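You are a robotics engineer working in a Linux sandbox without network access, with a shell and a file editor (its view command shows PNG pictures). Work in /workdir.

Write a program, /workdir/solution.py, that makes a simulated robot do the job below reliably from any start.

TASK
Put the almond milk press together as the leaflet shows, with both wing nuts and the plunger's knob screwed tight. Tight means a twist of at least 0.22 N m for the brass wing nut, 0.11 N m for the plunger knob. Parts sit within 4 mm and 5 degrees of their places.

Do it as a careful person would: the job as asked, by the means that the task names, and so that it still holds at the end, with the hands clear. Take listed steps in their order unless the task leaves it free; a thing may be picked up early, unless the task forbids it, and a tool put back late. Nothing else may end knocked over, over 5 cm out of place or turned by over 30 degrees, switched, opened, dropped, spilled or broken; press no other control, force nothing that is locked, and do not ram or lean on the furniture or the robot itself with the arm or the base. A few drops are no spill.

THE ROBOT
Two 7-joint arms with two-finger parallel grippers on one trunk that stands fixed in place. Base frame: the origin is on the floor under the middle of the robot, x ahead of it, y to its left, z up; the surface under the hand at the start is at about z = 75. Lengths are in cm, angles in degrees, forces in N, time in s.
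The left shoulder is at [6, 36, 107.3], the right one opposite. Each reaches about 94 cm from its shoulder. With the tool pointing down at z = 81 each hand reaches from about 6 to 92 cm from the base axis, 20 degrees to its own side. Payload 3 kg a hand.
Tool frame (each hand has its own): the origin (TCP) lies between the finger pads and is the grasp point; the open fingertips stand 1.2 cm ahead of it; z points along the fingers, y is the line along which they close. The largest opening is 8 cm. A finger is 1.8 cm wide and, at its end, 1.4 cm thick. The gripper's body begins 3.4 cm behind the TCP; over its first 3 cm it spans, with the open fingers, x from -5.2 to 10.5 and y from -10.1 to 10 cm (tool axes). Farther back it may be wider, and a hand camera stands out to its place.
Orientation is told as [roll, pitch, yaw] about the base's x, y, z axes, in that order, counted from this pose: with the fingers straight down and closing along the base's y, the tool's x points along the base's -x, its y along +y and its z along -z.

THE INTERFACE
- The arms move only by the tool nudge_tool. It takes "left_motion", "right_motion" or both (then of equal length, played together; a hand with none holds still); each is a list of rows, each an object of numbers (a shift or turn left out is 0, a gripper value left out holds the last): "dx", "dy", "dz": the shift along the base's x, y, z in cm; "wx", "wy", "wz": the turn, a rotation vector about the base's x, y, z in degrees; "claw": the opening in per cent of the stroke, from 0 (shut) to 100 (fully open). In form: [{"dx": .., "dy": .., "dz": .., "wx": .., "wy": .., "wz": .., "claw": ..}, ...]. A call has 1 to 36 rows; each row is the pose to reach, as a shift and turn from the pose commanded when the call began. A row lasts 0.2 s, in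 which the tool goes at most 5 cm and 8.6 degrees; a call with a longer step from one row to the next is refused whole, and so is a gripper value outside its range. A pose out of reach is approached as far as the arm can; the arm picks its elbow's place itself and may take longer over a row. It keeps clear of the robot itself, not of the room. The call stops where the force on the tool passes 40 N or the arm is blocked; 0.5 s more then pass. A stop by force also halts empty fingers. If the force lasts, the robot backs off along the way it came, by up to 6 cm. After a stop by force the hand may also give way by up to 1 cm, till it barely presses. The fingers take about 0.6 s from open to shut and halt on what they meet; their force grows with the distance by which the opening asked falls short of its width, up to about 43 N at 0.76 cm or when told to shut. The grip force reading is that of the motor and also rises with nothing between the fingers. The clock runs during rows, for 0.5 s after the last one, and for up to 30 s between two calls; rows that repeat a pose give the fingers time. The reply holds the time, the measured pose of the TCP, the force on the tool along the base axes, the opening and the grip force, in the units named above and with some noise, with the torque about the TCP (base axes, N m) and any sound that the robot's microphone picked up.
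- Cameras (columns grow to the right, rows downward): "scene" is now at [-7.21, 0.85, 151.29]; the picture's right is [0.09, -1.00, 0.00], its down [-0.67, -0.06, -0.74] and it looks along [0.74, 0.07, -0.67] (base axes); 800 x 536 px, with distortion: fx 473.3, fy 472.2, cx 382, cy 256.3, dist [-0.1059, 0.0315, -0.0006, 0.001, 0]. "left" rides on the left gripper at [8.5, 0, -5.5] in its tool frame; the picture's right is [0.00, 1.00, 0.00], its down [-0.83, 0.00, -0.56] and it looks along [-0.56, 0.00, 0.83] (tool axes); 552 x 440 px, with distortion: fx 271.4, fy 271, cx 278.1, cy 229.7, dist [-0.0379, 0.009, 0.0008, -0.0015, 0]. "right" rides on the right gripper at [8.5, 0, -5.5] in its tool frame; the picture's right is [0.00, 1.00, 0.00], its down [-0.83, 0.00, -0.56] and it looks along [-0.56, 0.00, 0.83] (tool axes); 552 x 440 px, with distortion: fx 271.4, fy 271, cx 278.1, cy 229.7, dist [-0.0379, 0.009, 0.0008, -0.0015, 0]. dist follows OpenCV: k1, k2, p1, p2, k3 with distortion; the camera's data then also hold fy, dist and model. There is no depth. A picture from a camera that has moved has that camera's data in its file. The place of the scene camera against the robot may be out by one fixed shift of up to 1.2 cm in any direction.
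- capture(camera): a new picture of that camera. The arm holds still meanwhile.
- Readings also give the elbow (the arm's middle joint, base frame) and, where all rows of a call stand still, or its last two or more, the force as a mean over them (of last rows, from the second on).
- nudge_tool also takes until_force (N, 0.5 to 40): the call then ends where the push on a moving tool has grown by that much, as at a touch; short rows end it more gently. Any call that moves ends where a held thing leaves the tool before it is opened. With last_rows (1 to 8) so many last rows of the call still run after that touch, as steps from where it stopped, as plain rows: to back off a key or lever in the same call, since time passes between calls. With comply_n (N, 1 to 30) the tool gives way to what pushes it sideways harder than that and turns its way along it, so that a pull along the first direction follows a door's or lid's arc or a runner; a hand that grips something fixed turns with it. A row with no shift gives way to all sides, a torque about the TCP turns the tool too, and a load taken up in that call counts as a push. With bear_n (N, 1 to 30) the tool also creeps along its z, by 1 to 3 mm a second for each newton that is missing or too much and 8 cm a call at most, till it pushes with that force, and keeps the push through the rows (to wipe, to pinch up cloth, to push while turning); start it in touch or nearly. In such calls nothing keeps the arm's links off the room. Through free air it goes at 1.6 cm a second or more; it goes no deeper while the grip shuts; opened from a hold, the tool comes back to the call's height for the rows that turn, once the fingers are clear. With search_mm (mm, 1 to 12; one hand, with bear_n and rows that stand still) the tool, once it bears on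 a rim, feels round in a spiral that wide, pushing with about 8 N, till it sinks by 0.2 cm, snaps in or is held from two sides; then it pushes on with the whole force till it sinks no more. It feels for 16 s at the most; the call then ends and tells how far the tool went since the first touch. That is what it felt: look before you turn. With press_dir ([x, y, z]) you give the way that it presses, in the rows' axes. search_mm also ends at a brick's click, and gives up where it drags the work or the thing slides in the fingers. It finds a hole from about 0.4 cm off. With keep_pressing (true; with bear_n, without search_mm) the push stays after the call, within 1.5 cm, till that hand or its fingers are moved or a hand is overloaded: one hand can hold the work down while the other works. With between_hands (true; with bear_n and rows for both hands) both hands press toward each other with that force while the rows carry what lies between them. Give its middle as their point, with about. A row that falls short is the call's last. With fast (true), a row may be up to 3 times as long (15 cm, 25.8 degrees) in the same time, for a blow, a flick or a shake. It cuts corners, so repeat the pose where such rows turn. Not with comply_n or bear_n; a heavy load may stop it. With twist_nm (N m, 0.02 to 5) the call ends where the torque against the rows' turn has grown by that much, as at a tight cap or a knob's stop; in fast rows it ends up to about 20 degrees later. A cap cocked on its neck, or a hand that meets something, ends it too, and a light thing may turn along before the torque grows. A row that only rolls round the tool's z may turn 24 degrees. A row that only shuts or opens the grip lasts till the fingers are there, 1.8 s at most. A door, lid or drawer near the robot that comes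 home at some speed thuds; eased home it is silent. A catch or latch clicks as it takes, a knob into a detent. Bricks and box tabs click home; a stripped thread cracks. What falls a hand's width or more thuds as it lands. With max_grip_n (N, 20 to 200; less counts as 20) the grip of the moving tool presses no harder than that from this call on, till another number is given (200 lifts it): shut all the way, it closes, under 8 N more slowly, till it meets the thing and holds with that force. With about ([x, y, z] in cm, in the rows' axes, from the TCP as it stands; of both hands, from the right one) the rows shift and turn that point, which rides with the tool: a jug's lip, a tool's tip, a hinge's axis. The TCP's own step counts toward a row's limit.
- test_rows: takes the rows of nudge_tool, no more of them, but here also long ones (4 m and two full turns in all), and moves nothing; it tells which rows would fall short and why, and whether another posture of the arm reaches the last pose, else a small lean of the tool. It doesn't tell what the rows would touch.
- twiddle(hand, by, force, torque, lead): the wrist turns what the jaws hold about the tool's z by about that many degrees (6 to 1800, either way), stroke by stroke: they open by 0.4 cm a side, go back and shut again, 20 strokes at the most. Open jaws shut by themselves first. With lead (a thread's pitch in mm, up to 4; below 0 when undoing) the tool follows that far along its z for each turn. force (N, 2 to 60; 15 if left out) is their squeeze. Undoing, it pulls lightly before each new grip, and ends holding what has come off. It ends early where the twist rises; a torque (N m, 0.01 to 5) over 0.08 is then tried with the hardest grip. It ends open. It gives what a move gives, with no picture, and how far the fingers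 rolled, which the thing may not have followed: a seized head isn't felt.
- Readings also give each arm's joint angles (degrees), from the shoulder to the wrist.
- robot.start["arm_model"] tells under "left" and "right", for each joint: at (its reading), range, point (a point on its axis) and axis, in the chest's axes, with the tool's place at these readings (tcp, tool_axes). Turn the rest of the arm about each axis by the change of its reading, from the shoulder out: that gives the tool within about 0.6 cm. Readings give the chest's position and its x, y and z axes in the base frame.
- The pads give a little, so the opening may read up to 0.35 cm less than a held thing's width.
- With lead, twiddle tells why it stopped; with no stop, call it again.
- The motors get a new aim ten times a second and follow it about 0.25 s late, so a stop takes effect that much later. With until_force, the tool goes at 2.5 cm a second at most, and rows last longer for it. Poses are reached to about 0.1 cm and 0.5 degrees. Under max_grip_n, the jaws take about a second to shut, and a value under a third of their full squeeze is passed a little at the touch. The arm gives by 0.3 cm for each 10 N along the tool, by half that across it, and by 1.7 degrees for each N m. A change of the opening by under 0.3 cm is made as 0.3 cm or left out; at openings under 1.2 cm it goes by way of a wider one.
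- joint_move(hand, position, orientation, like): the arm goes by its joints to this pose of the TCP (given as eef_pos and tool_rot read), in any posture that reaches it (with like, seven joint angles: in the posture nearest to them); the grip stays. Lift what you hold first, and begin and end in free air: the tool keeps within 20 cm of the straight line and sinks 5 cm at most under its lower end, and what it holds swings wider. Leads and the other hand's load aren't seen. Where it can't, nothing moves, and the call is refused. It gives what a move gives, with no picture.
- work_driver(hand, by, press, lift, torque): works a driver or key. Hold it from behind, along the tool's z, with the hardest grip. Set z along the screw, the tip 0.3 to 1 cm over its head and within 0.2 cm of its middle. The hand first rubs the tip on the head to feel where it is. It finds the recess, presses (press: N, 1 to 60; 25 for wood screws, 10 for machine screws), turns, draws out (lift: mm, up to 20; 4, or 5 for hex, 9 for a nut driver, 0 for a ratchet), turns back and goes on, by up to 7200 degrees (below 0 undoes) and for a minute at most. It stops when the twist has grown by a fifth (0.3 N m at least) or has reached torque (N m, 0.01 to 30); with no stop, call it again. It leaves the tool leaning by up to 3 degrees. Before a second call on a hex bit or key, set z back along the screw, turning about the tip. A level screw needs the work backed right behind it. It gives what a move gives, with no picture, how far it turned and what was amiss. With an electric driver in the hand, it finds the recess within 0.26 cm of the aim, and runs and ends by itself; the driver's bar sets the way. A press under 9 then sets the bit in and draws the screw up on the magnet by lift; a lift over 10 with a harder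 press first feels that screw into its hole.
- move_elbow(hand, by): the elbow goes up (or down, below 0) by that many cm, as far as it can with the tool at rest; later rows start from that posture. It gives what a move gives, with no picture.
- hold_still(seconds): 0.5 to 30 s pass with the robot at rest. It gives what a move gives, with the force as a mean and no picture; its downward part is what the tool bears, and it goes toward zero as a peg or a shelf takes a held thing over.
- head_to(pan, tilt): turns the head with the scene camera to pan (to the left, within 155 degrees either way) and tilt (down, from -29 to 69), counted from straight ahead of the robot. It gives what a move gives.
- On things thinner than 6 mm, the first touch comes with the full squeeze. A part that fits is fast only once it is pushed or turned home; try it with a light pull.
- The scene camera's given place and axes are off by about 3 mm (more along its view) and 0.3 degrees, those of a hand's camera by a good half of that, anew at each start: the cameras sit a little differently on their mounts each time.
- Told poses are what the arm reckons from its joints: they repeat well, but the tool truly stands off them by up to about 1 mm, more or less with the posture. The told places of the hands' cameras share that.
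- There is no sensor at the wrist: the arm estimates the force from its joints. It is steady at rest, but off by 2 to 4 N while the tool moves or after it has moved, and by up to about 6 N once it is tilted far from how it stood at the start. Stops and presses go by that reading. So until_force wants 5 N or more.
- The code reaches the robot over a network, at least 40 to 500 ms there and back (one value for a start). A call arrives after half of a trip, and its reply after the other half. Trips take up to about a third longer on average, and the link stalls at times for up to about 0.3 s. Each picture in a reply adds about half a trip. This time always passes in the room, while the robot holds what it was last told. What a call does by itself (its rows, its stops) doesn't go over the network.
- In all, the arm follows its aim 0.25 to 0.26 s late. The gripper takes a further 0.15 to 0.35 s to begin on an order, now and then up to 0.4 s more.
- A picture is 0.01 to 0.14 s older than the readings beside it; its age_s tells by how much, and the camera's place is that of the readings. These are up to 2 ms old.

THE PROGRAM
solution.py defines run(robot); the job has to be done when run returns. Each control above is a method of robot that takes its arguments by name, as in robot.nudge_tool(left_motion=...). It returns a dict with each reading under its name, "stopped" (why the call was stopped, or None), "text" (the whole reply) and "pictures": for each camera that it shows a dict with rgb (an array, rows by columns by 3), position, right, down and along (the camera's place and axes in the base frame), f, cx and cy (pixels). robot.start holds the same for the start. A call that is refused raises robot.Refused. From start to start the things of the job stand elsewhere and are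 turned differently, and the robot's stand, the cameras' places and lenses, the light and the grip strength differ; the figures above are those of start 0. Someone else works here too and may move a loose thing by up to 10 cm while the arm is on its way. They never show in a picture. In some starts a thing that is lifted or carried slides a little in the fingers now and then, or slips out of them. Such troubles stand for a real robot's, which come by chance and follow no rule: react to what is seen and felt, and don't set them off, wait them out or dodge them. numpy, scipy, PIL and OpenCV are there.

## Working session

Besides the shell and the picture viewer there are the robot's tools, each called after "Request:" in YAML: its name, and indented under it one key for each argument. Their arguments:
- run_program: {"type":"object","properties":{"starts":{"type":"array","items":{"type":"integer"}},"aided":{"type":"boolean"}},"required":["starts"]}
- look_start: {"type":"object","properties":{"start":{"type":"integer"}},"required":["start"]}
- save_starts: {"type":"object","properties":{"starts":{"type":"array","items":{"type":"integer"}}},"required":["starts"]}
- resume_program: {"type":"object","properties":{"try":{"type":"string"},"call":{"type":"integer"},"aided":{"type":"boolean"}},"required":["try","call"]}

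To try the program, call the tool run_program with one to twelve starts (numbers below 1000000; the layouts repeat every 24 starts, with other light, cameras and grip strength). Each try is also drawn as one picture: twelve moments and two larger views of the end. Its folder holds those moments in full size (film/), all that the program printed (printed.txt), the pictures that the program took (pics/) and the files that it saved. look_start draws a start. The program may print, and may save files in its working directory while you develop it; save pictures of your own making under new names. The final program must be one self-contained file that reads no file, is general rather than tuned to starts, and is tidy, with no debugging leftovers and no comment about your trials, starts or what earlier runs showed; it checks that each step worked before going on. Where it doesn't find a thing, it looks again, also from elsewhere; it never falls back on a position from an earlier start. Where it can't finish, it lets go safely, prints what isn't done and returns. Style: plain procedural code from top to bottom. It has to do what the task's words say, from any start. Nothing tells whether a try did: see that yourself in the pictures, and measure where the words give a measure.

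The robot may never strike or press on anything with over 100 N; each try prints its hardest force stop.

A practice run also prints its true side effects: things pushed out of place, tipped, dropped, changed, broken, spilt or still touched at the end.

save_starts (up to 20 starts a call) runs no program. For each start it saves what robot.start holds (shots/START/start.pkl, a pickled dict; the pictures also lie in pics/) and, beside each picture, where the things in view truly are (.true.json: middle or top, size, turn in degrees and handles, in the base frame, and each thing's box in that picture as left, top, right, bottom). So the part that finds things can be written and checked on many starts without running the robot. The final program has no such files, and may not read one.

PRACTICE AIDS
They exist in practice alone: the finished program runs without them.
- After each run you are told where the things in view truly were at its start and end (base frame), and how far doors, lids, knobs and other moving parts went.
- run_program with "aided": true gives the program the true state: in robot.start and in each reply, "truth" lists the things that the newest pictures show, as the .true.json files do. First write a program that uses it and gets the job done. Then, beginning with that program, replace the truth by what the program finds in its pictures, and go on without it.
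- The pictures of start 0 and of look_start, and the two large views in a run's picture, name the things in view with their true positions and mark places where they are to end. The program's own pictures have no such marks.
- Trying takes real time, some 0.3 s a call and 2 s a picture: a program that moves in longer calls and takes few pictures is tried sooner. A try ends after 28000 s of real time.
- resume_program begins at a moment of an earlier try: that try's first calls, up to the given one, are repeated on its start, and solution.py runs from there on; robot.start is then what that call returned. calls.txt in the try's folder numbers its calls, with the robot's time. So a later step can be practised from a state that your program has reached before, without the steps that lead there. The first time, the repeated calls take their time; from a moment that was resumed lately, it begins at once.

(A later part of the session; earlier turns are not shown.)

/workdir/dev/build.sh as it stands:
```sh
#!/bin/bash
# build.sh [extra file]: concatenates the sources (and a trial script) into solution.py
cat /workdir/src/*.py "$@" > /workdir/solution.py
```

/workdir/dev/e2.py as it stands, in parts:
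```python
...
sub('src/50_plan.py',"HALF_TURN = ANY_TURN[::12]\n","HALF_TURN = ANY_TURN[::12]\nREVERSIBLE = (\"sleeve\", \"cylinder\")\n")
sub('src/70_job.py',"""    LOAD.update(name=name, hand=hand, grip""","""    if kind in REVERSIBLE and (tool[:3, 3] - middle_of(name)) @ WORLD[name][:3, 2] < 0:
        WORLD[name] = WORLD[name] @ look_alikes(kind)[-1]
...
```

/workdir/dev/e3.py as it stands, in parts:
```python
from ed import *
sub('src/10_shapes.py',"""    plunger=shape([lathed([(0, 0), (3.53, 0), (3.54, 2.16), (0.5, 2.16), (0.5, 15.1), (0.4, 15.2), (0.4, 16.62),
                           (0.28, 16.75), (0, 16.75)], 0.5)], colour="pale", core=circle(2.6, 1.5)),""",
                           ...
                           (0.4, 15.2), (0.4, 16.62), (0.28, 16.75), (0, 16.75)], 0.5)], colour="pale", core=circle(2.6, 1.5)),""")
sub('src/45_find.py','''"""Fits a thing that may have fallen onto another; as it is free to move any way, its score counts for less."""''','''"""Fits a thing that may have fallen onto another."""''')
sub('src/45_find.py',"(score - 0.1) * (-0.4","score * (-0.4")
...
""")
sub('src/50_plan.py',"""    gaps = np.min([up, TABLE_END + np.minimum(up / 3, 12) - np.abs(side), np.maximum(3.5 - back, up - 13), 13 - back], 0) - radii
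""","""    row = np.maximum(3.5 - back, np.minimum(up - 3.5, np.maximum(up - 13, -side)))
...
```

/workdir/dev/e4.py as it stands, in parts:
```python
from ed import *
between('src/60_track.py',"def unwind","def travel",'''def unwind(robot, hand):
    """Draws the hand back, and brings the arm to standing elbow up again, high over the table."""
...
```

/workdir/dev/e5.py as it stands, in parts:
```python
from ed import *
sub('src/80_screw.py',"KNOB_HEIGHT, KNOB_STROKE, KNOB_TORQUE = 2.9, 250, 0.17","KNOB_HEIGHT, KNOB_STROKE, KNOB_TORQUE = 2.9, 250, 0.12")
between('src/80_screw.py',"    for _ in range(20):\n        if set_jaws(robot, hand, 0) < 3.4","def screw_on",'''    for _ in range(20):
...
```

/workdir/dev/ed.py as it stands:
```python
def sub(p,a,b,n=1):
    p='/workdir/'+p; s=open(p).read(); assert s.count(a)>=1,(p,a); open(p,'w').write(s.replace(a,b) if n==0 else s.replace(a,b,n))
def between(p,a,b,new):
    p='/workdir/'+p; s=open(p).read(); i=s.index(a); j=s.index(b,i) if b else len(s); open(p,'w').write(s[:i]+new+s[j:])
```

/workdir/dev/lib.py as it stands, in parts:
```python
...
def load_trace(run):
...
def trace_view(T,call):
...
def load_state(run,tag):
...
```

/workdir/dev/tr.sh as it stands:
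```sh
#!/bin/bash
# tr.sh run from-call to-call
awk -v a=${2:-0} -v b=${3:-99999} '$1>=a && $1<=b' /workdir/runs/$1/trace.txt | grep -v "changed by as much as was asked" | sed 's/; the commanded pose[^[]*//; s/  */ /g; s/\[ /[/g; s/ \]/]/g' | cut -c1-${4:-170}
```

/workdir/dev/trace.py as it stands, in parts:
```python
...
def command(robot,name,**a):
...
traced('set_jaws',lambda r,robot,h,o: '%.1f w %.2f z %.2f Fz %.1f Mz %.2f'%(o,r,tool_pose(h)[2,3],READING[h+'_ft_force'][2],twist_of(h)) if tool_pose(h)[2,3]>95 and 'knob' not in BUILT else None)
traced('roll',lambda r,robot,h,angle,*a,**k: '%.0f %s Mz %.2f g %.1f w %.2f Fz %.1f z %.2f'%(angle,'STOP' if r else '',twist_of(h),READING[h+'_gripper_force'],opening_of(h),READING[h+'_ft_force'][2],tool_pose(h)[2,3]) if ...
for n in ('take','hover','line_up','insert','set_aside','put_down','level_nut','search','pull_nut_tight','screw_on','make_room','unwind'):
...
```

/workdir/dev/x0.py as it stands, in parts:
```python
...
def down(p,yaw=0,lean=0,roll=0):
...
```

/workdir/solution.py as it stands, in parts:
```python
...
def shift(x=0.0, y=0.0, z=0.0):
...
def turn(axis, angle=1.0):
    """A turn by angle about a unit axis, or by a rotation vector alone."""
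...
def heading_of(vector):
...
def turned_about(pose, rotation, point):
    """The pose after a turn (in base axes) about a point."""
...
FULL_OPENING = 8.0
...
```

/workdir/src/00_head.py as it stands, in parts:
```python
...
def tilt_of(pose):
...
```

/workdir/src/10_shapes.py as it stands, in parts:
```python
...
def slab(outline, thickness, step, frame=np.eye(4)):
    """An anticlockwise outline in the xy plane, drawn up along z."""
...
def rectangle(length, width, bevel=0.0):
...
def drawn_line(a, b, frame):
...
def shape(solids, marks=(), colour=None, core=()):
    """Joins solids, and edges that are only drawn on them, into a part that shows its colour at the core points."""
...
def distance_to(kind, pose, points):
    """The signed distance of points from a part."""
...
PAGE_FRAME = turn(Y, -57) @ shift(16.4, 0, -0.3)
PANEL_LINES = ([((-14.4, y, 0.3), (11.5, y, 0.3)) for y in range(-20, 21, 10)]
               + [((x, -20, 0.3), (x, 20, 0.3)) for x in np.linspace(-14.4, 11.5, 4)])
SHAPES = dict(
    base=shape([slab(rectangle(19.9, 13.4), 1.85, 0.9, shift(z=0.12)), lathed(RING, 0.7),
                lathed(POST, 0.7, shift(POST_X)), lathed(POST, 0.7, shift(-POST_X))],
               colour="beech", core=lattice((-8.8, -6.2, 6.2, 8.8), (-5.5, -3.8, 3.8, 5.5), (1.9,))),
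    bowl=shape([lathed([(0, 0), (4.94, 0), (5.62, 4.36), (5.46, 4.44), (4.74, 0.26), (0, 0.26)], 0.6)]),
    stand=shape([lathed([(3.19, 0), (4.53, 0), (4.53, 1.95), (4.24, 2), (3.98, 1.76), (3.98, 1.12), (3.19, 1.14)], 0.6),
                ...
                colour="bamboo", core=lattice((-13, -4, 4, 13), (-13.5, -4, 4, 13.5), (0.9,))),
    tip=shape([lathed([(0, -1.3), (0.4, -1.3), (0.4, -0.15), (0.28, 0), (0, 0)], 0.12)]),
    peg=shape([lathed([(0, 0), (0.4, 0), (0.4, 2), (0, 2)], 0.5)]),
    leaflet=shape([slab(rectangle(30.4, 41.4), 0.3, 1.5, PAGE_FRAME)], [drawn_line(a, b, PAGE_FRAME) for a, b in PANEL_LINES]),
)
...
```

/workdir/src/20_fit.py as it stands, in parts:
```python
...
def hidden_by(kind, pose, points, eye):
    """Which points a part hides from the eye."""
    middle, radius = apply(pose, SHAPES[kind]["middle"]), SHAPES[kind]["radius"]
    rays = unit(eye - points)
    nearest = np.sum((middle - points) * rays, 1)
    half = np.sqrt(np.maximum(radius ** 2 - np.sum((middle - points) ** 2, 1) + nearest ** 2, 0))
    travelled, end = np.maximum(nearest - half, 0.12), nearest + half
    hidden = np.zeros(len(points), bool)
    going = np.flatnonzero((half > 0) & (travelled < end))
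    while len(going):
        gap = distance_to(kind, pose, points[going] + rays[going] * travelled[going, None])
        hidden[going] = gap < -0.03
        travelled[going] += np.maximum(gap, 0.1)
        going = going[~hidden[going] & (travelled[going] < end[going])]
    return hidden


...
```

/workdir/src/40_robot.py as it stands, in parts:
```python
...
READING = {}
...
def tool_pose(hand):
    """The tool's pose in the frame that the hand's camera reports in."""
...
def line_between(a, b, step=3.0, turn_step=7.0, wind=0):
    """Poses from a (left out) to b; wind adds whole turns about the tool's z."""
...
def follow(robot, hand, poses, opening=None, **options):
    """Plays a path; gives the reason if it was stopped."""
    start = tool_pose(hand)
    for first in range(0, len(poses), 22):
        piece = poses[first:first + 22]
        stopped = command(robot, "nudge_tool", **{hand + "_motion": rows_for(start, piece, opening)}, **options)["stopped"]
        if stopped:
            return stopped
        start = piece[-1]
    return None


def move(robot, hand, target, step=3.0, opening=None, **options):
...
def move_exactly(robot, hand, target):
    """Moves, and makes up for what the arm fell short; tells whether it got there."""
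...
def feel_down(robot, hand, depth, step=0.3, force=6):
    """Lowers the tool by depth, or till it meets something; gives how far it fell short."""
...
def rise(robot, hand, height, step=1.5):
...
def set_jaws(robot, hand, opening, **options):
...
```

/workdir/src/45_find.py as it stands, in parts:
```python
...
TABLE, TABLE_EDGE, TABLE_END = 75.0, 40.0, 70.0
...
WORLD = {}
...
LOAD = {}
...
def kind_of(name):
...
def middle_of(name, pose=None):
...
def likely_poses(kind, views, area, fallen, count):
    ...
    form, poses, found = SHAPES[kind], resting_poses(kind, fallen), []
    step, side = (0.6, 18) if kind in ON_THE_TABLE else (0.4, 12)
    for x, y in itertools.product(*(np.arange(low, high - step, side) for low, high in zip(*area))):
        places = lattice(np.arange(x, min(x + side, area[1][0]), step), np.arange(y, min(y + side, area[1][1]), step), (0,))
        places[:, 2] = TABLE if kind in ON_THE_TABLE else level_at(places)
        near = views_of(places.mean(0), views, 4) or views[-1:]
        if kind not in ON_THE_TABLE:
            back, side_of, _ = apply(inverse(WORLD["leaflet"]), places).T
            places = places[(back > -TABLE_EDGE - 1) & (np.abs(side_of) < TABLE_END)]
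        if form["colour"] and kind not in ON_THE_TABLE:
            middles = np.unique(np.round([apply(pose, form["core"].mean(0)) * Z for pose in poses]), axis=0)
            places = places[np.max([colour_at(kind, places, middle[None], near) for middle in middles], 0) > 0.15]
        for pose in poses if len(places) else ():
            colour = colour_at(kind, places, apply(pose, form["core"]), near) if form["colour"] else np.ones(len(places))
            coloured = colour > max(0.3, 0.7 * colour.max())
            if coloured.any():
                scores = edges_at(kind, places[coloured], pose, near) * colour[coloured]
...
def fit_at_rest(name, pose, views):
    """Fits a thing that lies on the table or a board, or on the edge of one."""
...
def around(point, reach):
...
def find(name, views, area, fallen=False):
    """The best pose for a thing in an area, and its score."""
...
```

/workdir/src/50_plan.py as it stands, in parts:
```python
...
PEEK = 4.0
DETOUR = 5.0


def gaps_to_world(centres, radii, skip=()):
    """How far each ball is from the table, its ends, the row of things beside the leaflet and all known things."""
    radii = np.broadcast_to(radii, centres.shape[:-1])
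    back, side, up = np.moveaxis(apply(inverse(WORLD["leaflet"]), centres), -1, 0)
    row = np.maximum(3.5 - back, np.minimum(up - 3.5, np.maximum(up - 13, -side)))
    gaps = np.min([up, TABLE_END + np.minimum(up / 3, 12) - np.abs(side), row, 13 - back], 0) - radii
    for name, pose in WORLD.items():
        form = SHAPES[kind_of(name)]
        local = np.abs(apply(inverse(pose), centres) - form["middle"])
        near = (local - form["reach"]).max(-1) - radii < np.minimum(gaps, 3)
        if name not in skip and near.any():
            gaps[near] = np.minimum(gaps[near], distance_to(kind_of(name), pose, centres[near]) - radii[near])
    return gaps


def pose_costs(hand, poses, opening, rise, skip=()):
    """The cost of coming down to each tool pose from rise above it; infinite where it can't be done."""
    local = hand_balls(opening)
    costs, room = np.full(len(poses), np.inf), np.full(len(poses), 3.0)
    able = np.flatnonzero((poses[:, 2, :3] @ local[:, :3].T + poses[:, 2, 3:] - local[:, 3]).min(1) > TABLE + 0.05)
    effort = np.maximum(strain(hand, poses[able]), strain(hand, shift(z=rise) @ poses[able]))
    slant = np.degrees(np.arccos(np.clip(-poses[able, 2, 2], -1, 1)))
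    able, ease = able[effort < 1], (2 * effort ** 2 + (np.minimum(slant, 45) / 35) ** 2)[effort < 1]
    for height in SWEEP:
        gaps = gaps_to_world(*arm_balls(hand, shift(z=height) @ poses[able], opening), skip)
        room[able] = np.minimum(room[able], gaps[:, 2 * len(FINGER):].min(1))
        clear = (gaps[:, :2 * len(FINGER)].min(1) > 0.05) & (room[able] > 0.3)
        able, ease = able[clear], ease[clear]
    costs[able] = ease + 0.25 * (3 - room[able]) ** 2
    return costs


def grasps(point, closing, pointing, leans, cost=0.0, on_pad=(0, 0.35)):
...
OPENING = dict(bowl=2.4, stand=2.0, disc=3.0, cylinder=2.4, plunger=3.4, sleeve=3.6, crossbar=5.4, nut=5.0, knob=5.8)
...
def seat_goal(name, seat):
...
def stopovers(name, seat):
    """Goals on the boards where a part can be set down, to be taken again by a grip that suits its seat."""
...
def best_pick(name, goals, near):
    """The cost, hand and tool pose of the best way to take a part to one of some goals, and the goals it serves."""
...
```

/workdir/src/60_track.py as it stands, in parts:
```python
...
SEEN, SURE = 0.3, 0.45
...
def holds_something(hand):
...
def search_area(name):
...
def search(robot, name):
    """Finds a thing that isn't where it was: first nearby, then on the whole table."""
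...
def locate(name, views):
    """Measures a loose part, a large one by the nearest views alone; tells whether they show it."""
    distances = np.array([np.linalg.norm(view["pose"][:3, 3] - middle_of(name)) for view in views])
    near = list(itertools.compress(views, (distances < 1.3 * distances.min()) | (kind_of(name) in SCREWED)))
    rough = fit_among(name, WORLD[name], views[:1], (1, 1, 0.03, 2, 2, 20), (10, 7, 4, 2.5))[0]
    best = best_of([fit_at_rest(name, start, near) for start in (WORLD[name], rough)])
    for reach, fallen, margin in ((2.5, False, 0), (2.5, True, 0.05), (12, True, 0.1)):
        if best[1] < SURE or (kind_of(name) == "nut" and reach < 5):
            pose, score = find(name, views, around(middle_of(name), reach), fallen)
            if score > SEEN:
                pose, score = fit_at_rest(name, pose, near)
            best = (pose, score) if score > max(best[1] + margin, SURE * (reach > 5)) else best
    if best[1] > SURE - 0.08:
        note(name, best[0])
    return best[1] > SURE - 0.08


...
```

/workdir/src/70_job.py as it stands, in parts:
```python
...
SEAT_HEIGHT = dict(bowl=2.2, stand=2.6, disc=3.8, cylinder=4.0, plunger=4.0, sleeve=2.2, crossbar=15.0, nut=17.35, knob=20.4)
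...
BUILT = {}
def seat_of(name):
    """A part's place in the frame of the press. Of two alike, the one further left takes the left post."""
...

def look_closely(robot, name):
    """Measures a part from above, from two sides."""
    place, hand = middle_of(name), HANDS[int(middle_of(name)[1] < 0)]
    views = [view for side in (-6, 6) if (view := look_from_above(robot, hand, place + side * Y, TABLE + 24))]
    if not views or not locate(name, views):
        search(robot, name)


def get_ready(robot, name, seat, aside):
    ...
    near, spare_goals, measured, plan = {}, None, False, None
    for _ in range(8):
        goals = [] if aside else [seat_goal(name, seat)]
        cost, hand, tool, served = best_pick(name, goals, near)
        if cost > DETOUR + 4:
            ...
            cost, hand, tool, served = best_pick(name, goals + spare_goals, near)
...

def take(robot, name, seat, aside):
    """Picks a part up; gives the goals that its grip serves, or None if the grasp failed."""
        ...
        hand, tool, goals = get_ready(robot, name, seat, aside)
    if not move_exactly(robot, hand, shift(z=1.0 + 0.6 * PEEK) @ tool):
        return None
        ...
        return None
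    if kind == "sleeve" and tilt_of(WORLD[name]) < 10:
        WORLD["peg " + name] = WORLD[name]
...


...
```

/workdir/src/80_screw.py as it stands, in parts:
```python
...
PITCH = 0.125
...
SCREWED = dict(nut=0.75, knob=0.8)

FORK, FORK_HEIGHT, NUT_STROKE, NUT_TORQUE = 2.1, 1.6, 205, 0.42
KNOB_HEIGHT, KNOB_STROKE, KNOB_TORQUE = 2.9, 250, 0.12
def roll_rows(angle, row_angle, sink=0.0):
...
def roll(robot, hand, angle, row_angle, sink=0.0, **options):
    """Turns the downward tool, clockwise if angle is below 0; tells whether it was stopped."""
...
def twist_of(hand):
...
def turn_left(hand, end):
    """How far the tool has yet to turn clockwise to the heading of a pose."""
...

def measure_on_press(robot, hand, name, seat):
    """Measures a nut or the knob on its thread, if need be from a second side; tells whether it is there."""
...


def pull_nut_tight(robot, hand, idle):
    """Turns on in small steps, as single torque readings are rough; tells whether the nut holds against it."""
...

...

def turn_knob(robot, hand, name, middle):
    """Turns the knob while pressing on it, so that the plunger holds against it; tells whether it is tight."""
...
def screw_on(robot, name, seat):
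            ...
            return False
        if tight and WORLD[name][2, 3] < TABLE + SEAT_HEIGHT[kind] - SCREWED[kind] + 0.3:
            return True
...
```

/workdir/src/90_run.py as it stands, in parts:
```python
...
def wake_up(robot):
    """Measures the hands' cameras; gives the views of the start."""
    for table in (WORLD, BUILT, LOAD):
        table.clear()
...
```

View /workdir/pics/a.png

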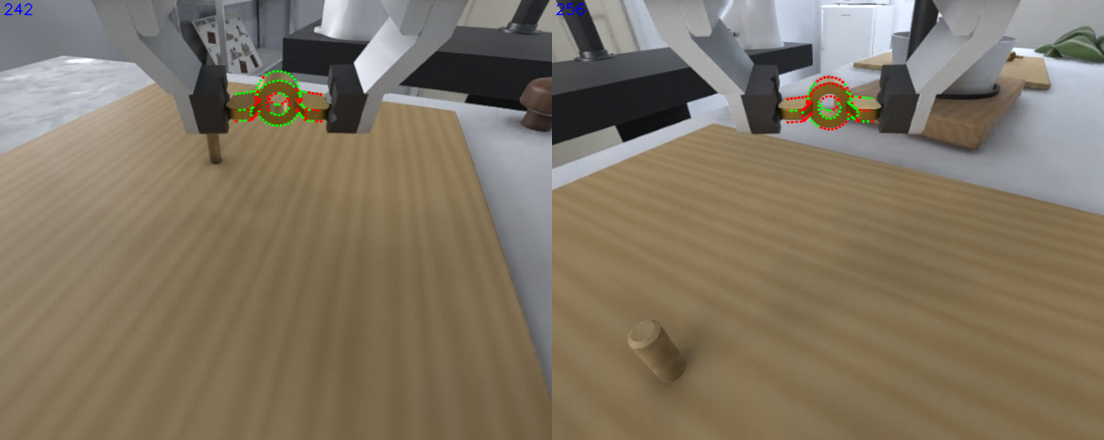

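```bash
cd /workdir; cat > dev/e1.py <<'E'
exec(open('/workdir/dev/ed.py').read())
sub('src/20_fit.py',"travelled, end = np.maximum(nearest - half, 0.12), nearest + half","travelled, end = np.maximum(nearest - half, 0.12), np.minimum(nearest + half, np.linalg.norm(eye - points, axis=1))")
# leaflet wedge, board margin
sub('src/10_shapes.py',"""PANEL_LINES = (""","""UNDER_PAGE = dict(slab([(0.4, 0), (17, 0), (17, 25.5)], 41.4, 40, turn(X, 90) @ shift(z=-20.7)), edges=np.zeros((0, 13)))
PANEL_LINES = (""")
sub('src/10_shapes.py',"""    leaflet=shape([slab(rectangle(30.4, 41.4), 0.3, 1.5, PAGE_FRAME)], [drawn_line(a, b, PAGE_FRAME) for a, b in PANEL_LINES]),""",
"""    leaflet=shape([slab(rectangle(30.4, 41.4), 0.3, 1.5, PAGE_FRAME), UNDER_PAGE],
                  [drawn_line(a, b, PAGE_FRAME) for a, b in PANEL_LINES]),""")
sub('src/10_shapes.py',"""    tip=shape(""","""    board_with_margin=shape([slab(rectangle(28.9, 29.9), 0.85, 1.0)]),
    tip=shape(""")
sub('src/50_plan.py',"""        form = SHAPES[kind_of(name)]
        local =""","""        kind = kind_of(name).replace("board", "board_with_margin")
        form = SHAPES[kind]
        local =""")
sub('src/50_plan.py',"distance_to(kind_of(name), pose, centres[near])","distance_to(kind, pose, centres[near])")
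sub('src/45_find.py',"places = places[(back > -TABLE_EDGE - 1) & (np.abs(side_of) < TABLE_END)]","places = places[(back > -TABLE_EDGE - 1) & (np.abs(side_of) < TABLE_END) & ((back < 0) | (np.abs(side_of) > 21))]")
# missed grasps
sub('src/50_plan.py',"""DETOUR = 5.0
""","""DETOUR = 5.0

# The tool poses at which a grasp has failed.
MISSES = []
""")
sub('src/50_plan.py',"""    costs[able] = ease + 0.25 * (3 - room[able]) ** 2
""","""    costs[able] = ease + 0.25 * (3 - room[able]) ** 2
    for miss in MISSES:
        costs += 4 * (np.linalg.norm(poses[:, :3, 3] - miss[:3, 3], axis=1) < 1.5) * (np.abs(poses[:, :3, 1] @ miss[:3, 1]) > 0.93)
""")
between('src/70_job.py','    if not move_exactly(robot, hand, shift(z=1.0 + 0.6 * PEEK) @ tool):','    if kind == "sleeve" and tilt_of',"""    if not close_on(robot, hand, tool):
        MISSES.append(tool)
        set_jaws(robot, hand, OPENING[kind])
        rise(robot, hand, tool[2, 3] + PEEK - tool_pose(hand)[2, 3])
        if len(MISSES) % 3 == 0:
            search(robot, name)
        return None
""")
sub('src/70_job.py','def take(robot, name, seat, aside):','''def close_on(robot, hand, tool):
    """Comes down to a grasp and shuts the fingers; tells whether they hold something."""
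    height = 0.85 * PEEK
    if not move_exactly(robot, hand, shift(z=height) @ tool) or feel_down(robot, hand, height, 0.4) > 0.4:
        return False
    set_jaws(robot, hand, 0)
    return holds_something(hand)


def take(robot, name, seat, aside):''')
sub('src/90_run.py',"for table in (WORLD, BUILT, LOAD):","for table in (WORLD, BUILT, LOAD, MISSES):")
sub('src/40_robot.py',"""    start = tool_pose(hand)
    move(robot, hand, shift(z=-depth) @ start, step, until_force=force)
""","""    start = tool_pose(hand)
    nearly, there = shift(z=-max(depth - 0.7, 0)) @ start, shift(z=-depth) @ start
    follow(robot, hand, line_between(start, nearly, step) + line_between(nearly, there, min(step, 0.18)), until_force=force)
""")
sub('src/60_track.py',"""    for reach, fallen, margin in ((2.5, False, 0), (2.5, True, 0.05), (12, True, 0.1)):
        if best[1] < SURE or (kind_of(name) == "nut" and reach < 5):
            pose, score = find(name, views, around(middle_of(name), reach), fallen)
            if score > SEEN:
                pose, score = fit_at_rest(name, pose, near)
            best = (pose, score) if score > max(best[1] + margin, SURE * (reach > 5)) else best
""","""    for fallen in (False, True):
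        if best[1] < SURE or kind_of(name) == "nut":
            pose, score = find(name, views, around(middle_of(name), 2.5), fallen)
            if score > SEEN:
                pose, score = fit_at_rest(name, pose, near)
            best = (pose, score) if score > best[1] + 0.05 * fallen else best
""")
sub('src/70_job.py',"""    for _ in range(8):
        goals = [] if aside""","""    for attempt in range(8):
        goals = [] if aside""")
sub('src/70_job.py',"""            look_closely(robot, name)
            continue""","""            (search if attempt % 2 else look_closely)(robot, name)
            spare_goals = None
            continue""")
between('src/80_screw.py','def pull_nut_tight','def turn_knob','''def wings_resist(hand):
    """Whether the wings press the fork apart, as they do once the nut is down."""
    return READING[hand + "_gripper_force"] > 5


def pull_nut_tight(robot, hand, idle):
    """Turns on in small steps, as single torque readings are rough; tells whether the nut holds against it.

    If the wings resist for long without the torque being reached, the base is turning on the table.
    """
    twists, slack = [], 0
    while slack < 8 and len(twists) < 7:
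        roll(robot, hand, -2, 1)
        slack = 0 if wings_resist(hand) else slack + 1
        (idle if slack else twists).append(twist_of(hand))
        if sum(twists[-3:]) / 3 - np.mean(idle[-8:]) > NUT_TORQUE and len(twists) >= 3:
            return True
    return len(twists) == 7


def turn_nut(robot, hand, name, middle):
    """Turns a nut with the nearly shut fingers as a fork round its wings, till it is tight; tells whether it is."""
    end = turned_about(middle, turn(Z, -NUT_STROKE / 2), middle[:3, 3])
    wings = (heading_of(WORLD[name][:3, 0]) - heading_of(middle[:3, 0]) + 90) % 180 - 90
    roll(robot, hand, wings, 22)
    above = turned_about(middle, turn(Z, wings), middle[:3, 3])
    if not move_exactly(robot, hand, above) or feel_down(robot, hand, PEEK, 0.5) > 0.3:
        return False
    set_jaws(robot, hand, FORK)
    loose = (min(thread_left(name), SCREWED["nut"]) - 0.15) / PITCH * 360
    idle, turned, tight = [twist_of(hand)], 0, False
    while not tight and turned < loose + 1800:
        angle = turn_left(hand, end)
        if angle < 5:
            rows = roll_rows(NUT_STROKE - angle, 23)
            rows = [{"claw": 62}, *rows, dict(rows[-1], claw=100 * FORK / FULL_OPENING)]
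            command(robot, "nudge_tool", **{hand + "_motion": rows})
            turned += 1
            continue
        angle, row_angle = (angle, 23) if turned + angle < loose else (min(angle, 14), 7)
        roll(robot, hand, -angle, row_angle, 0.88 * PITCH * angle / 360, twist_nm=0.45)
        turned += angle
        if wings_resist(hand):
            tight = pull_nut_tight(robot, hand, idle)
        else:
            idle.append(twist_of(hand))
    roll(robot, hand, 25, 8)
    return tight


''')
sub('src/80_screw.py','def measure_on_press','''def thread_left(name):
    """How far a nut or the knob stands above its height when screwed down."""
    return WORLD[name][2, 3] - (TABLE + SEAT_HEIGHT[kind_of(name)] - SCREWED[kind_of(name)])


def measure_on_press''')
sub('src/80_screw.py','if tight and WORLD[name][2, 3] < TABLE + SEAT_HEIGHT[kind] - SCREWED[kind] + 0.3:','if tight and thread_left(name) < 0.3:')
E
python3 dev/e1.py; dev/build.sh dev/trace.py; python3 -c "import ast;ast.parse(open('/workdir/solution.py').read())"
```

```text
(no output)
```

```bash
cd /workdir; cat > dev/e1.py <<'E'
exec(open('/workdir/dev/ed.py').read())
between('src/80_screw.py','    loose = (min(thread_left','    roll(robot, hand, 25, 8)','''    idle, loose_strokes = [twist_of(hand)], (min(thread_left(name), SCREWED["nut"]) - 0.2) / STROKE_SINK
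    for stroke in range(20):
        tight = nut_stroke(robot, hand, end, stroke < loose_strokes - 0.5, idle)
        if tight:
            break
        rows = roll_rows(NUT_STROKE - turn_left(hand, end), 23)
        command(robot, "nudge_tool", **{hand + "_motion": [{"claw": 62}, *rows, dict(rows[-1], claw=100 * FORK / FULL_OPENING)]})
''')
sub('src/80_screw.py','def turn_nut(','''def nut_stroke(robot, hand, end, loose, idle):
    """Turns the fork to the heading of a pose, step by step unless the nut is loose; tells whether it came tight."""
    for _ in range(20):
        angle = turn_left(hand, end) if loose else min(turn_left(hand, end), 14)
        if angle < 5:
            break
        roll(robot, hand, -angle, 23 if loose else 7, STROKE_SINK * angle / NUT_STROKE, twist_nm=0.45)
        loose = False
        if not wings_resist(hand):
            idle.append(twist_of(hand))
        elif pull_nut_tight(robot, hand, idle):
            return True
    return False


def turn_nut(''')
sub('src/80_screw.py','FORK, FORK_HEIGHT, NUT_STROKE, NUT_TORQUE = 2.1, 1.6, 205, 0.42','FORK, FORK_HEIGHT, NUT_STROKE, STROKE_SINK, NUT_TORQUE = 2.1, 1.6, 205, 0.06, 0.42')
sub('dev/trace.py',"if angle<0 else None)","if angle<0 and (angle!=-14 or r or wings_resist(h)) else None)")
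E
python3 dev/e1.py; cat > dev/t15.py <<'E'
exec(open('/workdir/dev/lib.py').read())
T=load_state('028_start11','nut 1')
v=trace_view(T,239)
t=time.time()
seat=seat_of('nut 1'); goals=[seat_goal('nut 1',seat)]+stopovers('nut 1',seat)
for i in range(4):
    c,h,tool,served=best_pick('nut 1',goals,{})
    print(round(c,1),h,tool[:3,3],tool[:3,1],180-tilt_of(tool),len(served),time.time()-t); MISSES.append(tool)
T=load_trace('028_start16'); print([l['call'] for l in T['looks'] if 90<l['call']<125])
E
python3 dev/t15.py; dev/tr.sh 028_start16 95 125 150
```

```text
10.6 left [63.967 32.975 76.532] [0.795 0.607 0.   ] 0.0 46 11.771050453186035
10.8 left [63.785 32.742 77.082] [-0.607  0.795 -0.   ] 0.0 46 13.502306938171387
12.3 left [63.665 32.458 77.042] [0.385 0.923 0.   ] 14.0 46 15.318458080291748
12.5 left [63.891 32.982 76.532] [-0.923  0.385 -0.   ] 0.0 46 17.09056520462036
[100, 103, 105, 107, 110, 113, 116, 119, 122]
 97 193.7 ! right {} stopped in row 5 (right hand): the held thing left the tool[] F [1.4, -1.1, 0.3] z 86.52
 103 202.0 find cylinder s0.61 [87.5 -31.2 79.2] t10
 103 202.0 search -> None
 103 202.0 best_pick cylinder cost 2.1 right [86.1 -27.6 82.4] slant 15 span 67 swing 5 bend 39 roll -26 goals 1
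 107 212.0 find cylinder s0.28 [87.4 -30.9 79.2] t9
 107 212.0 find cylinder s0.28 [87.4 -30.9 79.2] t9
 107 212.0 find cylinder s0.40 [98.3 -31.6 78.9] t90
 107 212.0 locate True s0.53 cylinder@[98.5 -31.6 78.9] t90 e[9.1 -6.36 0.18] T0
 107 212.0 best_pick cylinder cost inf - goals 1
 107 212.0 best_pick cylinder cost inf - goals 5
 113 225.8 find cylinder s0.37 [100. -32.5 79.2] t9
 113 225.8 find cylinder s0.51 [97.8 -32. 79.6] t96
 113 225.8 locate True s0.51 cylinder@[97.8 -32. 79.6] t96 e[8.39 -6.84 0.95] T0
 113 225.8 best_pick cylinder cost inf - goals 1
 113 225.8 best_pick cylinder cost inf - goals 5
 119 234.6 locate True s0.50 cylinder@[97.8 -32. 79.6] t96 e[8.38 -6.85 0.95] T0
 119 234.6 best_pick cylinder cost inf - goals 1
 119 234.6 best_pick cylinder cost inf - goals 5
 125 242.0 locate True s0.52 cylinder@[97.8 -32.1 79.6] t96 e[8.38 -6.85 0.95] T0
 125 242.0 best_pick cylinder cost inf - goals 1
 125 242.0 best_pick cylinder cost inf - goals 5
```

```bash
cd /workdir; cat > dev/t15.py <<'E'
exec(open('/workdir/dev/lib.py').read())
T=load_trace('028_start16')
vs=[trace_view(T,c) for c in (110,113)]
WORLD['cylinder']=shift(z=-50)@WORLD['cylinder']
p,s=find('cylinder',vs,around((87.5,-31),17),True); print(middle_of('cylinder',p),tilt_of(p),s,[t['centre'] for t in vs[0]['truth'] if 'cyl' in t['name']])
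WORLD.pop('leaflet'); T=load_state('028_start16','bowl'); W=dict(WORLD)
vs=[trace_view(T,l['call']) for l in T['looks'][:8]]
WORLD.clear(); WORLD['press']=W['press']
p,s=find('leaflet',vs,search_area('leaflet')); print(p[:3,3],W['leaflet'][:3,3],s)
E
python3 dev/t15.py; dev/build.sh dev/trace.py
```

```text
[ 89.677 -25.303  78.452] 1.9237609730095127 0.537118893591623 [[89.4, -25.2, 78.7]]
[ 93.316 -15.574  75.   ] [ 93.316 -15.574  75.   ] 0.5481290835328525
```

Request:
run_program:
  starts: [24,25,26,27,28,29,30,31]
  aided: true

```text
start 24: the program ran to its end; ended at 1183 s after 670 calls; force stops 0; side effects: none; picture: runs/029_start24/film.png
truly, at the start (base frame, cm): press base middle [75.0, 5.0, 84.0], turned -90.0 degrees; milk bowl middle [80.6, 27.7, 78.2], turned -90.0 degrees; white sieve stand middle [66.0, 27.3, 77.0], turned 0.0 degrees; sieve disc middle [66.0, -44.5, 75.8], turned 88.0 degrees; perforated cylinder middle [87.5, -21.1, 79.7], turned 116.0 degrees; plunger middle [60.3, -11.0, 83.9], turned 165.0 degrees; walnut crossbar middle [67.0, 52.5, 76.4], turned 158.0 degrees; black spacer sleeve middle [76.8, 38.0, 82.4], turned -90.0 degrees; black spacer sleeve middle [74.4, -26.1, 82.4], turned -86.0 degrees; plunger knob middle [61.5, -33.4, 77.8], turned -41.0 degrees; brass wing nut middle [81.7, 49.3, 75.9], turned 78.0 degrees; brass wing nut middle [84.9, 1.0, 75.8], turned 142.0 degrees; drying board middle [73.8, 34.5, 76.5], turned -90.0 degrees; drying board middle [74.8, -25.6, 76.5], turned -86.0 degrees
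truly, at the end (base frame, cm): press base middle [76.5, 3.8, 84.0], turned -110.0 degrees; milk bowl middle [76.6, 3.8, 79.4], turned -141.0 degrees; white sieve stand middle [76.5, 3.9, 78.6], turned -155.0 degrees; sieve disc middle [76.5, 4.0, 79.6], turned -32.0 degrees; perforated cylinder middle [76.6, 3.9, 82.7], turned 83.0 degrees; plunger middle [76.6, 3.8, 87.4], turned -138.0 degrees; walnut crossbar middle [76.6, 3.9, 90.8], turned -110.0 degrees; black spacer sleeve middle [79.2, 11.2, 83.6], turned -26.0 degrees; black spacer sleeve middle [73.8, -3.5, 83.6], turned -41.0 degrees; plunger knob middle [76.6, 3.8, 96.4], turned 56.0 degrees; brass wing nut middle [79.2, 11.1, 92.6], turned -12.0 degrees; brass wing nut middle [73.8, -3.5, 92.6], turned 83.0 degrees
The press is put together.

start 25: the program ran to its end; ended at 411 s after 223 calls; force stops 0; side effects: none; picture: runs/029_start25/film.png
truly, at the start (base frame, cm): press base middle [70.0, -5.0, 84.0], turned -90.0 degrees; milk bowl middle [81.2, 13.4, 78.2], turned 6.0 degrees; white sieve stand middle [61.0, 17.3, 77.0], turned 0.0 degrees; sieve disc middle [82.5, -39.3, 76.8], turned -175.0 degrees; perforated cylinder middle [56.1, -9.1, 78.7], turned -121.0 degrees; plunger middle [76.6, -28.2, 84.4], turned 93.0 degrees; walnut crossbar middle [68.8, 35.5, 76.8], turned 0.0 degrees; black spacer sleeve middle [71.8, 28.0, 82.4], turned -90.0 degrees; black spacer sleeve middle [68.3, -35.0, 82.4], turned -90.0 degrees; plunger knob middle [63.6, -53.5, 76.8], turned 55.0 degrees; brass wing nut middle [56.2, 8.0, 75.8], turned 81.0 degrees; brass wing nut middle [66.7, -18.9, 75.7], turned -156.0 degrees; drying board middle [68.8, -34.5, 76.5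], turned -90.0 degrees; drying board middle [68.8, 24.5, 76.5], turned -90.0 degrees; lid middle [98.5, 22.5, 84.9], turned -75.0 degrees
truly, at the end (base frame, cm): press base middle [70.0, -5.0, 84.0], turned -90.0 degrees; milk bowl middle [70.0, -5.1, 79.4], turned -30.0 degrees; white sieve stand middle [60.8, 16.6, 77.0], turned 0.0 degrees; sieve disc middle [82.5, -39.3, 76.8], turned -175.0 degrees; perforated cylinder middle [56.1, -9.1, 78.7], turned -121.0 degrees; plunger middle [76.6, -28.2, 84.4], turned 93.0 degrees; walnut crossbar middle [68.8, 35.5, 76.8], turned 0.0 degrees; black spacer sleeve middle [71.8, 28.0, 82.4], turned -90.0 degrees; black spacer sleeve middle [68.3, -35.0, 82.4], turned -90.0 degrees; plunger knob middle [63.6, -53.5, 76.8], turned 55.0 degrees; brass wing nut middle [56.2, 8.0, 75.8], turned 81.0 degrees; brass wing nut middle [66.7, -18.9, 75.7], turned -156.0 degrees
Stopped: the stand would not go into its place. Not done: stand, disc, cylinder, plunger, sleeve 1, sleeve 2, crossbar, nut 1, nut 2, knob.

start 26: the program ran to its end; ended at 1004 s after 592 calls; force stops 0; side effects: none; picture: runs/029_start26/film.png
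truly, at the start (base frame, cm): press base middle [69.2, 0.7, 84.0], turned -90.0 degrees; milk bowl middle [75.6, 22.7, 78.2], turned -90.0 degrees; white sieve stand middle [61.0, 22.3, 77.0], turned 0.0 degrees; sieve disc middle [58.3, -16.3, 76.8], turned -88.0 degrees; perforated cylinder middle [76.9, -16.2, 79.7], turned -73.0 degrees; plunger middle [87.3, -33.8, 83.8], turned 12.0 degrees; walnut crossbar middle [68.8, 40.5, 76.8], turned 0.0 degrees; black spacer sleeve middle [71.8, 33.0, 82.4], turned -90.0 degrees; black spacer sleeve middle [68.3, -30.0, 82.4], turned -90.0 degrees; plunger knob middle [52.1, -30.4, 76.8], turned -94.0 degrees; brass wing nut middle [76.8, 33.6, 76.8], turned -54.0 degrees; brass wing nut middle [60.4, -48.0, 75.8], turned 100.0 degrees; drying board middle [68.8, -29.5, 76.5], turned -90.0 degrees; drying board middle [68.8, 29.5, 76.5], turned -90.0 degrees
truly, at the end (base frame, cm): press base middle [69.2, 0.5, 84.0], turned -91.0 degrees; milk bowl middle [69.2, 0.5, 79.4], turned -113.0 degrees; white sieve stand middle [69.2, 0.5, 78.6], turned -124.0 degrees; perforated cylinder middle [69.3, 0.5, 82.7], turned -108.0 degrees; plunger middle [69.3, 0.5, 87.4], turned 140.0 degrees; walnut crossbar middle [69.2, 0.5, 90.8], turned -91.0 degrees; black spacer sleeve middle [69.2, 8.3, 83.6], turned -80.0 degrees; black spacer sleeve middle [69.1, -7.2, 83.6], turned 32.0 degrees; plunger knob middle [69.3, 0.5, 96.4], turned -168.0 degrees; brass wing nut middle [69.3, 8.3, 92.6], turned -38.0 degrees; brass wing nut middle [69.1, -7.3, 92.6], turned 168.0 degrees
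The press is put together.

start 27: the program ran to its end; ended at 1499 s after 680 calls; force stops 1, the hardest at 40 N; side effects: none; picture: runs/029_start27/film.png
truly, at the start (base frame, cm): press base middle [63.8, -4.3, 84.0], turned -87.0 degrees; milk bowl middle [69.8, 17.1, 78.2], turned -90.0 degrees; white sieve stand middle [55.2, 16.7, 77.0], turned 0.0 degrees; sieve disc middle [71.1, -29.3, 76.8], turned 147.0 degrees; perforated cylinder middle [72.0, -50.8, 79.2], turned 106.0 degrees; plunger middle [55.0, -28.8, 84.4], turned -104.0 degrees; walnut crossbar middle [58.9, 43.1, 75.8], turned -168.0 degrees; black spacer sleeve middle [65.9, 27.4, 82.4], turned -90.0 degrees; black spacer sleeve middle [64.3, -34.9, 82.4], turned -82.0 degrees; plunger knob middle [63.0, -43.4, 77.8], turned -68.0 degrees; brass wing nut middle [59.2, 8.6, 75.9], turned 14.0 degrees; brass wing nut middle [79.0, -40.0, 76.8], turned -109.0 degrees; drying board middle [62.9, 23.9, 76.5], turned -90.0 degrees; drying board middle [64.7, -34.3, 76.5], turned -82.0 degrees; lid middle [93.5, 22.5, 84.9], turned -75.0 degrees; carob jar middle [93.5, 22.5, 80.1], turned -75.0 degrees
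truly, at the end (base frame, cm): press base middle [63.8, -4.2, 84.0], turned -86.0 degrees; milk bowl middle [63.9, -4.2, 79.4], turned -164.0 degrees; white sieve stand middle [63.9, -4.1, 78.6], turned 60.0 degrees; perforated cylinder middle [63.9, -4.1, 82.7], turned -110.0 degrees; plunger middle [64.0, -4.1, 87.4], turned 38.0 degrees; walnut crossbar middle [63.9, -4.2, 90.8], turned 94.0 degrees; black spacer sleeve middle [63.3, 3.6, 83.6], turned 127.0 degrees; black spacer sleeve middle [64.4, -12.0, 83.6], turned -128.0 degrees; plunger knob middle [64.0, -4.1, 96.4], turned -48.0 degrees; brass wing nut middle [63.3, 3.6, 92.6], turned -50.0 degrees; brass wing nut middle [64.4, -11.9, 92.6], turned -171.0 degrees; drying board middle [64.7, -34.3, 76.5], turned -82.0 degrees
The press is put together.

start 28: the program ran to its end; ended at 1226 s after 631 calls; force stops 0; side effects: none; picture: runs/029_start28/film.png
truly, at the start (base frame, cm): press base middle [70.5, -0.1, 84.0], turned -64.0 degrees; milk bowl middle [75.6, 22.7, 78.2], turned -90.0 degrees; white sieve stand middle [61.0, 22.3, 77.0], turned 0.0 degrees; sieve disc middle [56.3, -23.2, 76.8], turned 51.0 degrees; perforated cylinder middle [86.9, -37.4, 79.2], turned -94.0 degrees; plunger middle [76.8, -47.6, 83.8], turned 0.0 degrees; walnut crossbar middle [68.8, 40.5, 76.8], turned 0.0 degrees; black spacer sleeve middle [71.8, 33.0, 82.4], turned -90.0 degrees; black spacer sleeve middle [68.3, -30.0, 82.4], turned -90.0 degrees; plunger knob middle [64.6, -47.8, 76.8], turned 109.0 degrees; brass wing nut middle [51.7, 19.5, 75.8], turned 117.0 degrees; brass wing nut middle [77.6, -26.4, 76.8], turned 65.0 degrees; drying board middle [68.8,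 -29.5, 76.5], turned -90.0 degrees; drying board middle [68.8, 29.5, 76.5], turned -90.0 degrees; lid middle [98.5, 27.5, 84.9], turned -75.0 degrees
truly, at the end (base frame, cm): press base middle [70.6, -0.1, 84.0], turned -65.0 degrees; milk bowl middle [70.6, 0.0, 79.4], turned -93.0 degrees; white sieve stand middle [70.6, 0.0, 78.6], turned -101.0 degrees; perforated cylinder middle [70.7, 0.0, 82.7], turned -7.0 degrees; plunger middle [70.7, 0.0, 87.4], turned -24.0 degrees; walnut crossbar middle [70.6, -0.1, 90.8], turned -65.0 degrees; black spacer sleeve middle [67.3, 7.0, 83.6], turned 145.0 degrees; black spacer sleeve middle [73.9, -7.2, 83.6], turned 85.0 degrees; plunger knob middle [70.7, 0.0, 96.4], turned 116.0 degrees; brass wing nut middle [67.2, 7.0, 92.6], turned -41.0 degrees; brass wing nut middle [73.9, -7.1, 92.6], turned 160.0 degrees
The press is put together.

start 29: the program crashed; ended at 439 s after 239 calls; force stops 0; side effects: press nut1 is still touched; picture: runs/029_start29/film.png
truly, at the start (base frame, cm): press base middle [63.4, -5.6, 84.0], turned -94.0 degrees; milk bowl middle [75.4, 12.9, 78.2], turned -95.0 degrees; white sieve stand middle [60.7, 11.8, 77.0], turned 95.0 degrees; sieve disc middle [72.2, -49.7, 76.6], turned -35.0 degrees; perforated cylinder middle [78.0, -18.1, 79.2], turned 74.0 degrees; plunger middle [78.2, -34.9, 84.4], turned 112.0 degrees; walnut crossbar middle [71.5, 40.1, 76.5], turned -172.0 degrees; black spacer sleeve middle [66.8, 28.0, 82.4], turned -90.0 degrees; black spacer sleeve middle [63.3, -35.0, 82.4], turned -90.0 degrees; plunger knob middle [52.3, -45.4, 77.8], turned -78.0 degrees; brass wing nut middle [48.5, 13.6, 76.2], turned 31.0 degrees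; brass wing nut middle [59.4, -41.8, 76.8], turned -147.0 degrees; drying board middle [63.8, 24.5, 76.5], turned -90.0 degrees; drying board middle [63.8, -34.5, 76.5], turned -90.0 degrees
truly, at the end (base frame, cm): press base middle [63.4, -5.6, 84.0], turned -94.0 degrees; milk bowl middle [63.4, -5.7, 79.4], turned -102.0 degrees; white sieve stand middle [63.5, -5.6, 78.6], turned 116.0 degrees; perforated cylinder middle [63.5, -5.6, 82.7], turned 85.0 degrees; plunger middle [63.6, -5.7, 87.4], turned -116.0 degrees; walnut crossbar middle [63.4, -5.7, 90.8], turned 85.0 degrees; black spacer sleeve middle [64.0, 2.1, 83.6], turned -91.0 degrees; black spacer sleeve middle [62.8, -13.4, 83.6], turned 55.0 degrees; plunger knob middle [52.3, -45.4, 77.8], turned -78.0 degrees; brass wing nut middle [48.5, 13.6, 76.2], turned 31.0 degrees; brass wing nut middle [44.7, -35.5, 116.4], turned -140.0 degrees
Stopped: it found no way there; nothing moved. Not done: nut 1, nut 2, knob.
Traceback (most recent call last):
  File "solution.py", line 2034, in run
    if 'RESUME' not in globals() or robot.start['time_s']<1: return _run(robot)
                                                                    ~~~~^^^^^^^
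  File "solution.py", line 1950, in run
    clear_hands(robot)
    ~~~~~~~~~~~^^^^^^^
  File "solution.py", line 1933, in clear_hands
    put_down(robot)
    ~~~~~~~~^^^^^^^
  File "solution.py", line 1991, in g
    try: r=f(*a,**k)
           ~^^^^^^^^
  File "solution.py", line 1537, in put_down
    travel(robot, hand, shift(*way) @ tool_pose(hand))
    ~~~~~~^^^^^^^^^^^^^^^^^^^^^^^^^^^^^^^^^^^^^^^^^^^^
  File "solution.py", line 1247, in travel
    down = cross_over(robot, hand, goal, opening)
  File "solution.py", line 1991, in g
    try: r=f(*a,**k)
           ~^^^^^^^^
  File "solution.py", line 1232, in cross_over
    unwind(robot, hand)
    ~~~~~~^^^^^^^^^^^^^
  File "solution.py", line 1991, in g
    try: r=f(*a,**k)
           ~^^^^^^^^
  File "solution.py", line 1242, in unwind
    command(robot, "joint_move", hand=hand, position=ahead[:3, 3].tolist(), orientation=READING[hand + "_tool_rot"],
    ~~~~~~~^^^^^^^^^^^^^^^^^^^^^^^^^^^^^^^^^^^^^^^^^^^^^^^^^^^^^^^^^^^^^^^^^^^^^^^^^^^^^^^^^^^^^^^^^^^^^^^^^^^^^^^^^
  File "solution.py", line 1971, in command
    r=_command(robot,name,**a); TR['calls']+=1+('left the tool' in (r['stopped'] or ''))
  File "solution.py", line 532, in command
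    reply = getattr(robot, name)(**arguments)
Refused: it found no way there; nothing moved

start 30: the program ran to its end; ended at 1164 s after 685 calls; force stops 1, the hardest at 40 N; side effects: none; picture: runs/029_start30/film.png
truly, at the start (base frame, cm): press base middle [70.0, 0.0, 84.0], turned -90.0 degrees; milk bowl middle [75.6, 22.7, 78.2], turned -90.0 degrees; white sieve stand middle [55.4, 4.1, 76.0], turned 122.0 degrees; sieve disc middle [56.1, -39.3, 76.8], turned 148.0 degrees; perforated cylinder middle [82.2, -10.7, 78.7], turned -5.0 degrees; plunger middle [79.4, -34.0, 84.4], turned -44.0 degrees; walnut crossbar middle [68.8, 40.5, 76.8], turned 0.0 degrees; black spacer sleeve middle [71.8, 33.0, 82.4], turned -90.0 degrees; black spacer sleeve middle [68.3, -30.0, 82.4], turned -90.0 degrees; plunger knob middle [68.5, -39.7, 77.8], turned 23.0 degrees; brass wing nut middle [52.8, 38.8, 75.7], turned -58.0 degrees; brass wing nut middle [51.3, -22.9, 75.8], turned -74.0 degrees; drying board middle [68.8, 29.5, 76.5], turned -90.0 degrees; drying board middle [68.8, -29.5, 76.5], turned -90.0 degrees
truly, at the end (base frame, cm): press base middle [70.0, -0.1, 84.0], turned -90.0 degrees; milk bowl middle [70.1, -0.1, 79.4], turned -180.0 degrees; white sieve stand middle [70.1, -0.1, 78.6], turned 30.0 degrees; perforated cylinder middle [70.2, -0.1, 82.7], turned -6.0 degrees; plunger middle [70.2, -0.1, 87.4], turned -33.0 degrees; walnut crossbar middle [70.1, -0.1, 90.8], turned -90.0 degrees; black spacer sleeve middle [70.1, 7.7, 83.6], turned 149.0 degrees; black spacer sleeve middle [70.0, -7.9, 83.6], turned -10.0 degrees; plunger knob middle [70.2, -0.1, 96.4], turned 31.0 degrees; brass wing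 nut middle [70.1, 7.7, 92.6], turned -37.0 degrees; brass wing nut middle [70.0, -7.9, 92.6], turned 97.0 degrees
The press is put together.

start 31: the program ran to its end; ended at 735 s after 405 calls; force stops 0; side effects: press nut1 on the floor; picture: runs/029_start31/film.png
truly, at the start (base frame, cm): press base middle [75.0, -15.0, 84.0], turned -90.0 degrees; milk bowl middle [85.6, 2.4, 78.2], turned 91.0 degrees; white sieve stand middle [66.0, 7.3, 77.0], turned 0.0 degrees; sieve disc middle [61.1, -12.1, 75.8], turned -125.0 degrees; perforated cylinder middle [88.1, -37.8, 79.7], turned 165.0 degrees; plunger middle [62.5, -46.6, 84.4], turned -104.0 degrees; walnut crossbar middle [67.4, 33.0, 75.8], turned 0.0 degrees; black spacer sleeve middle [76.8, 18.0, 82.4], turned -90.0 degrees; black spacer sleeve middle [73.3, -45.0, 82.4], turned -90.0 degrees; plunger knob middle [70.9, -38.1, 77.8], turned 102.0 degrees; brass wing nut middle [61.9, 27.8, 76.8], turned -154.0 degrees; brass wing nut middle [91.1, -46.4, 75.8], turned 48.0 degrees; drying board middle [73.8, -44.5, 76.5], turned -90.0 degrees; drying board middle [73.8, 14.5, 76.5], turned -90.0 degrees
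truly, at the end (base frame, cm): press base middle [75.0, -15.0, 84.0], turned -90.0 degrees; milk bowl middle [74.9, -15.0, 79.4], turned 94.0 degrees; white sieve stand middle [75.0, -15.0, 78.6], turned 120.0 degrees; perforated cylinder middle [74.9, -14.9, 82.7], turned -165.0 degrees; plunger middle [75.0, -14.9, 87.4], turned -85.0 degrees; walnut crossbar middle [75.0, -15.0, 90.8], turned -90.0 degrees; black spacer sleeve middle [74.9, -7.2, 83.6], turned -27.0 degrees; black spacer sleeve middle [74.9, -22.8, 83.6], turned -161.0 degrees; plunger knob middle [70.9, -38.1, 77.8], turned 102.0 degrees; brass wing nut middle [75.0, -7.2, 92.6], turned -27.0 degrees; brass wing nut middle [39.9, -124.7, 0.7], turned 75.0 degrees
Stopped: the nut 2 is lost. Not done: nut 2, knob.
```

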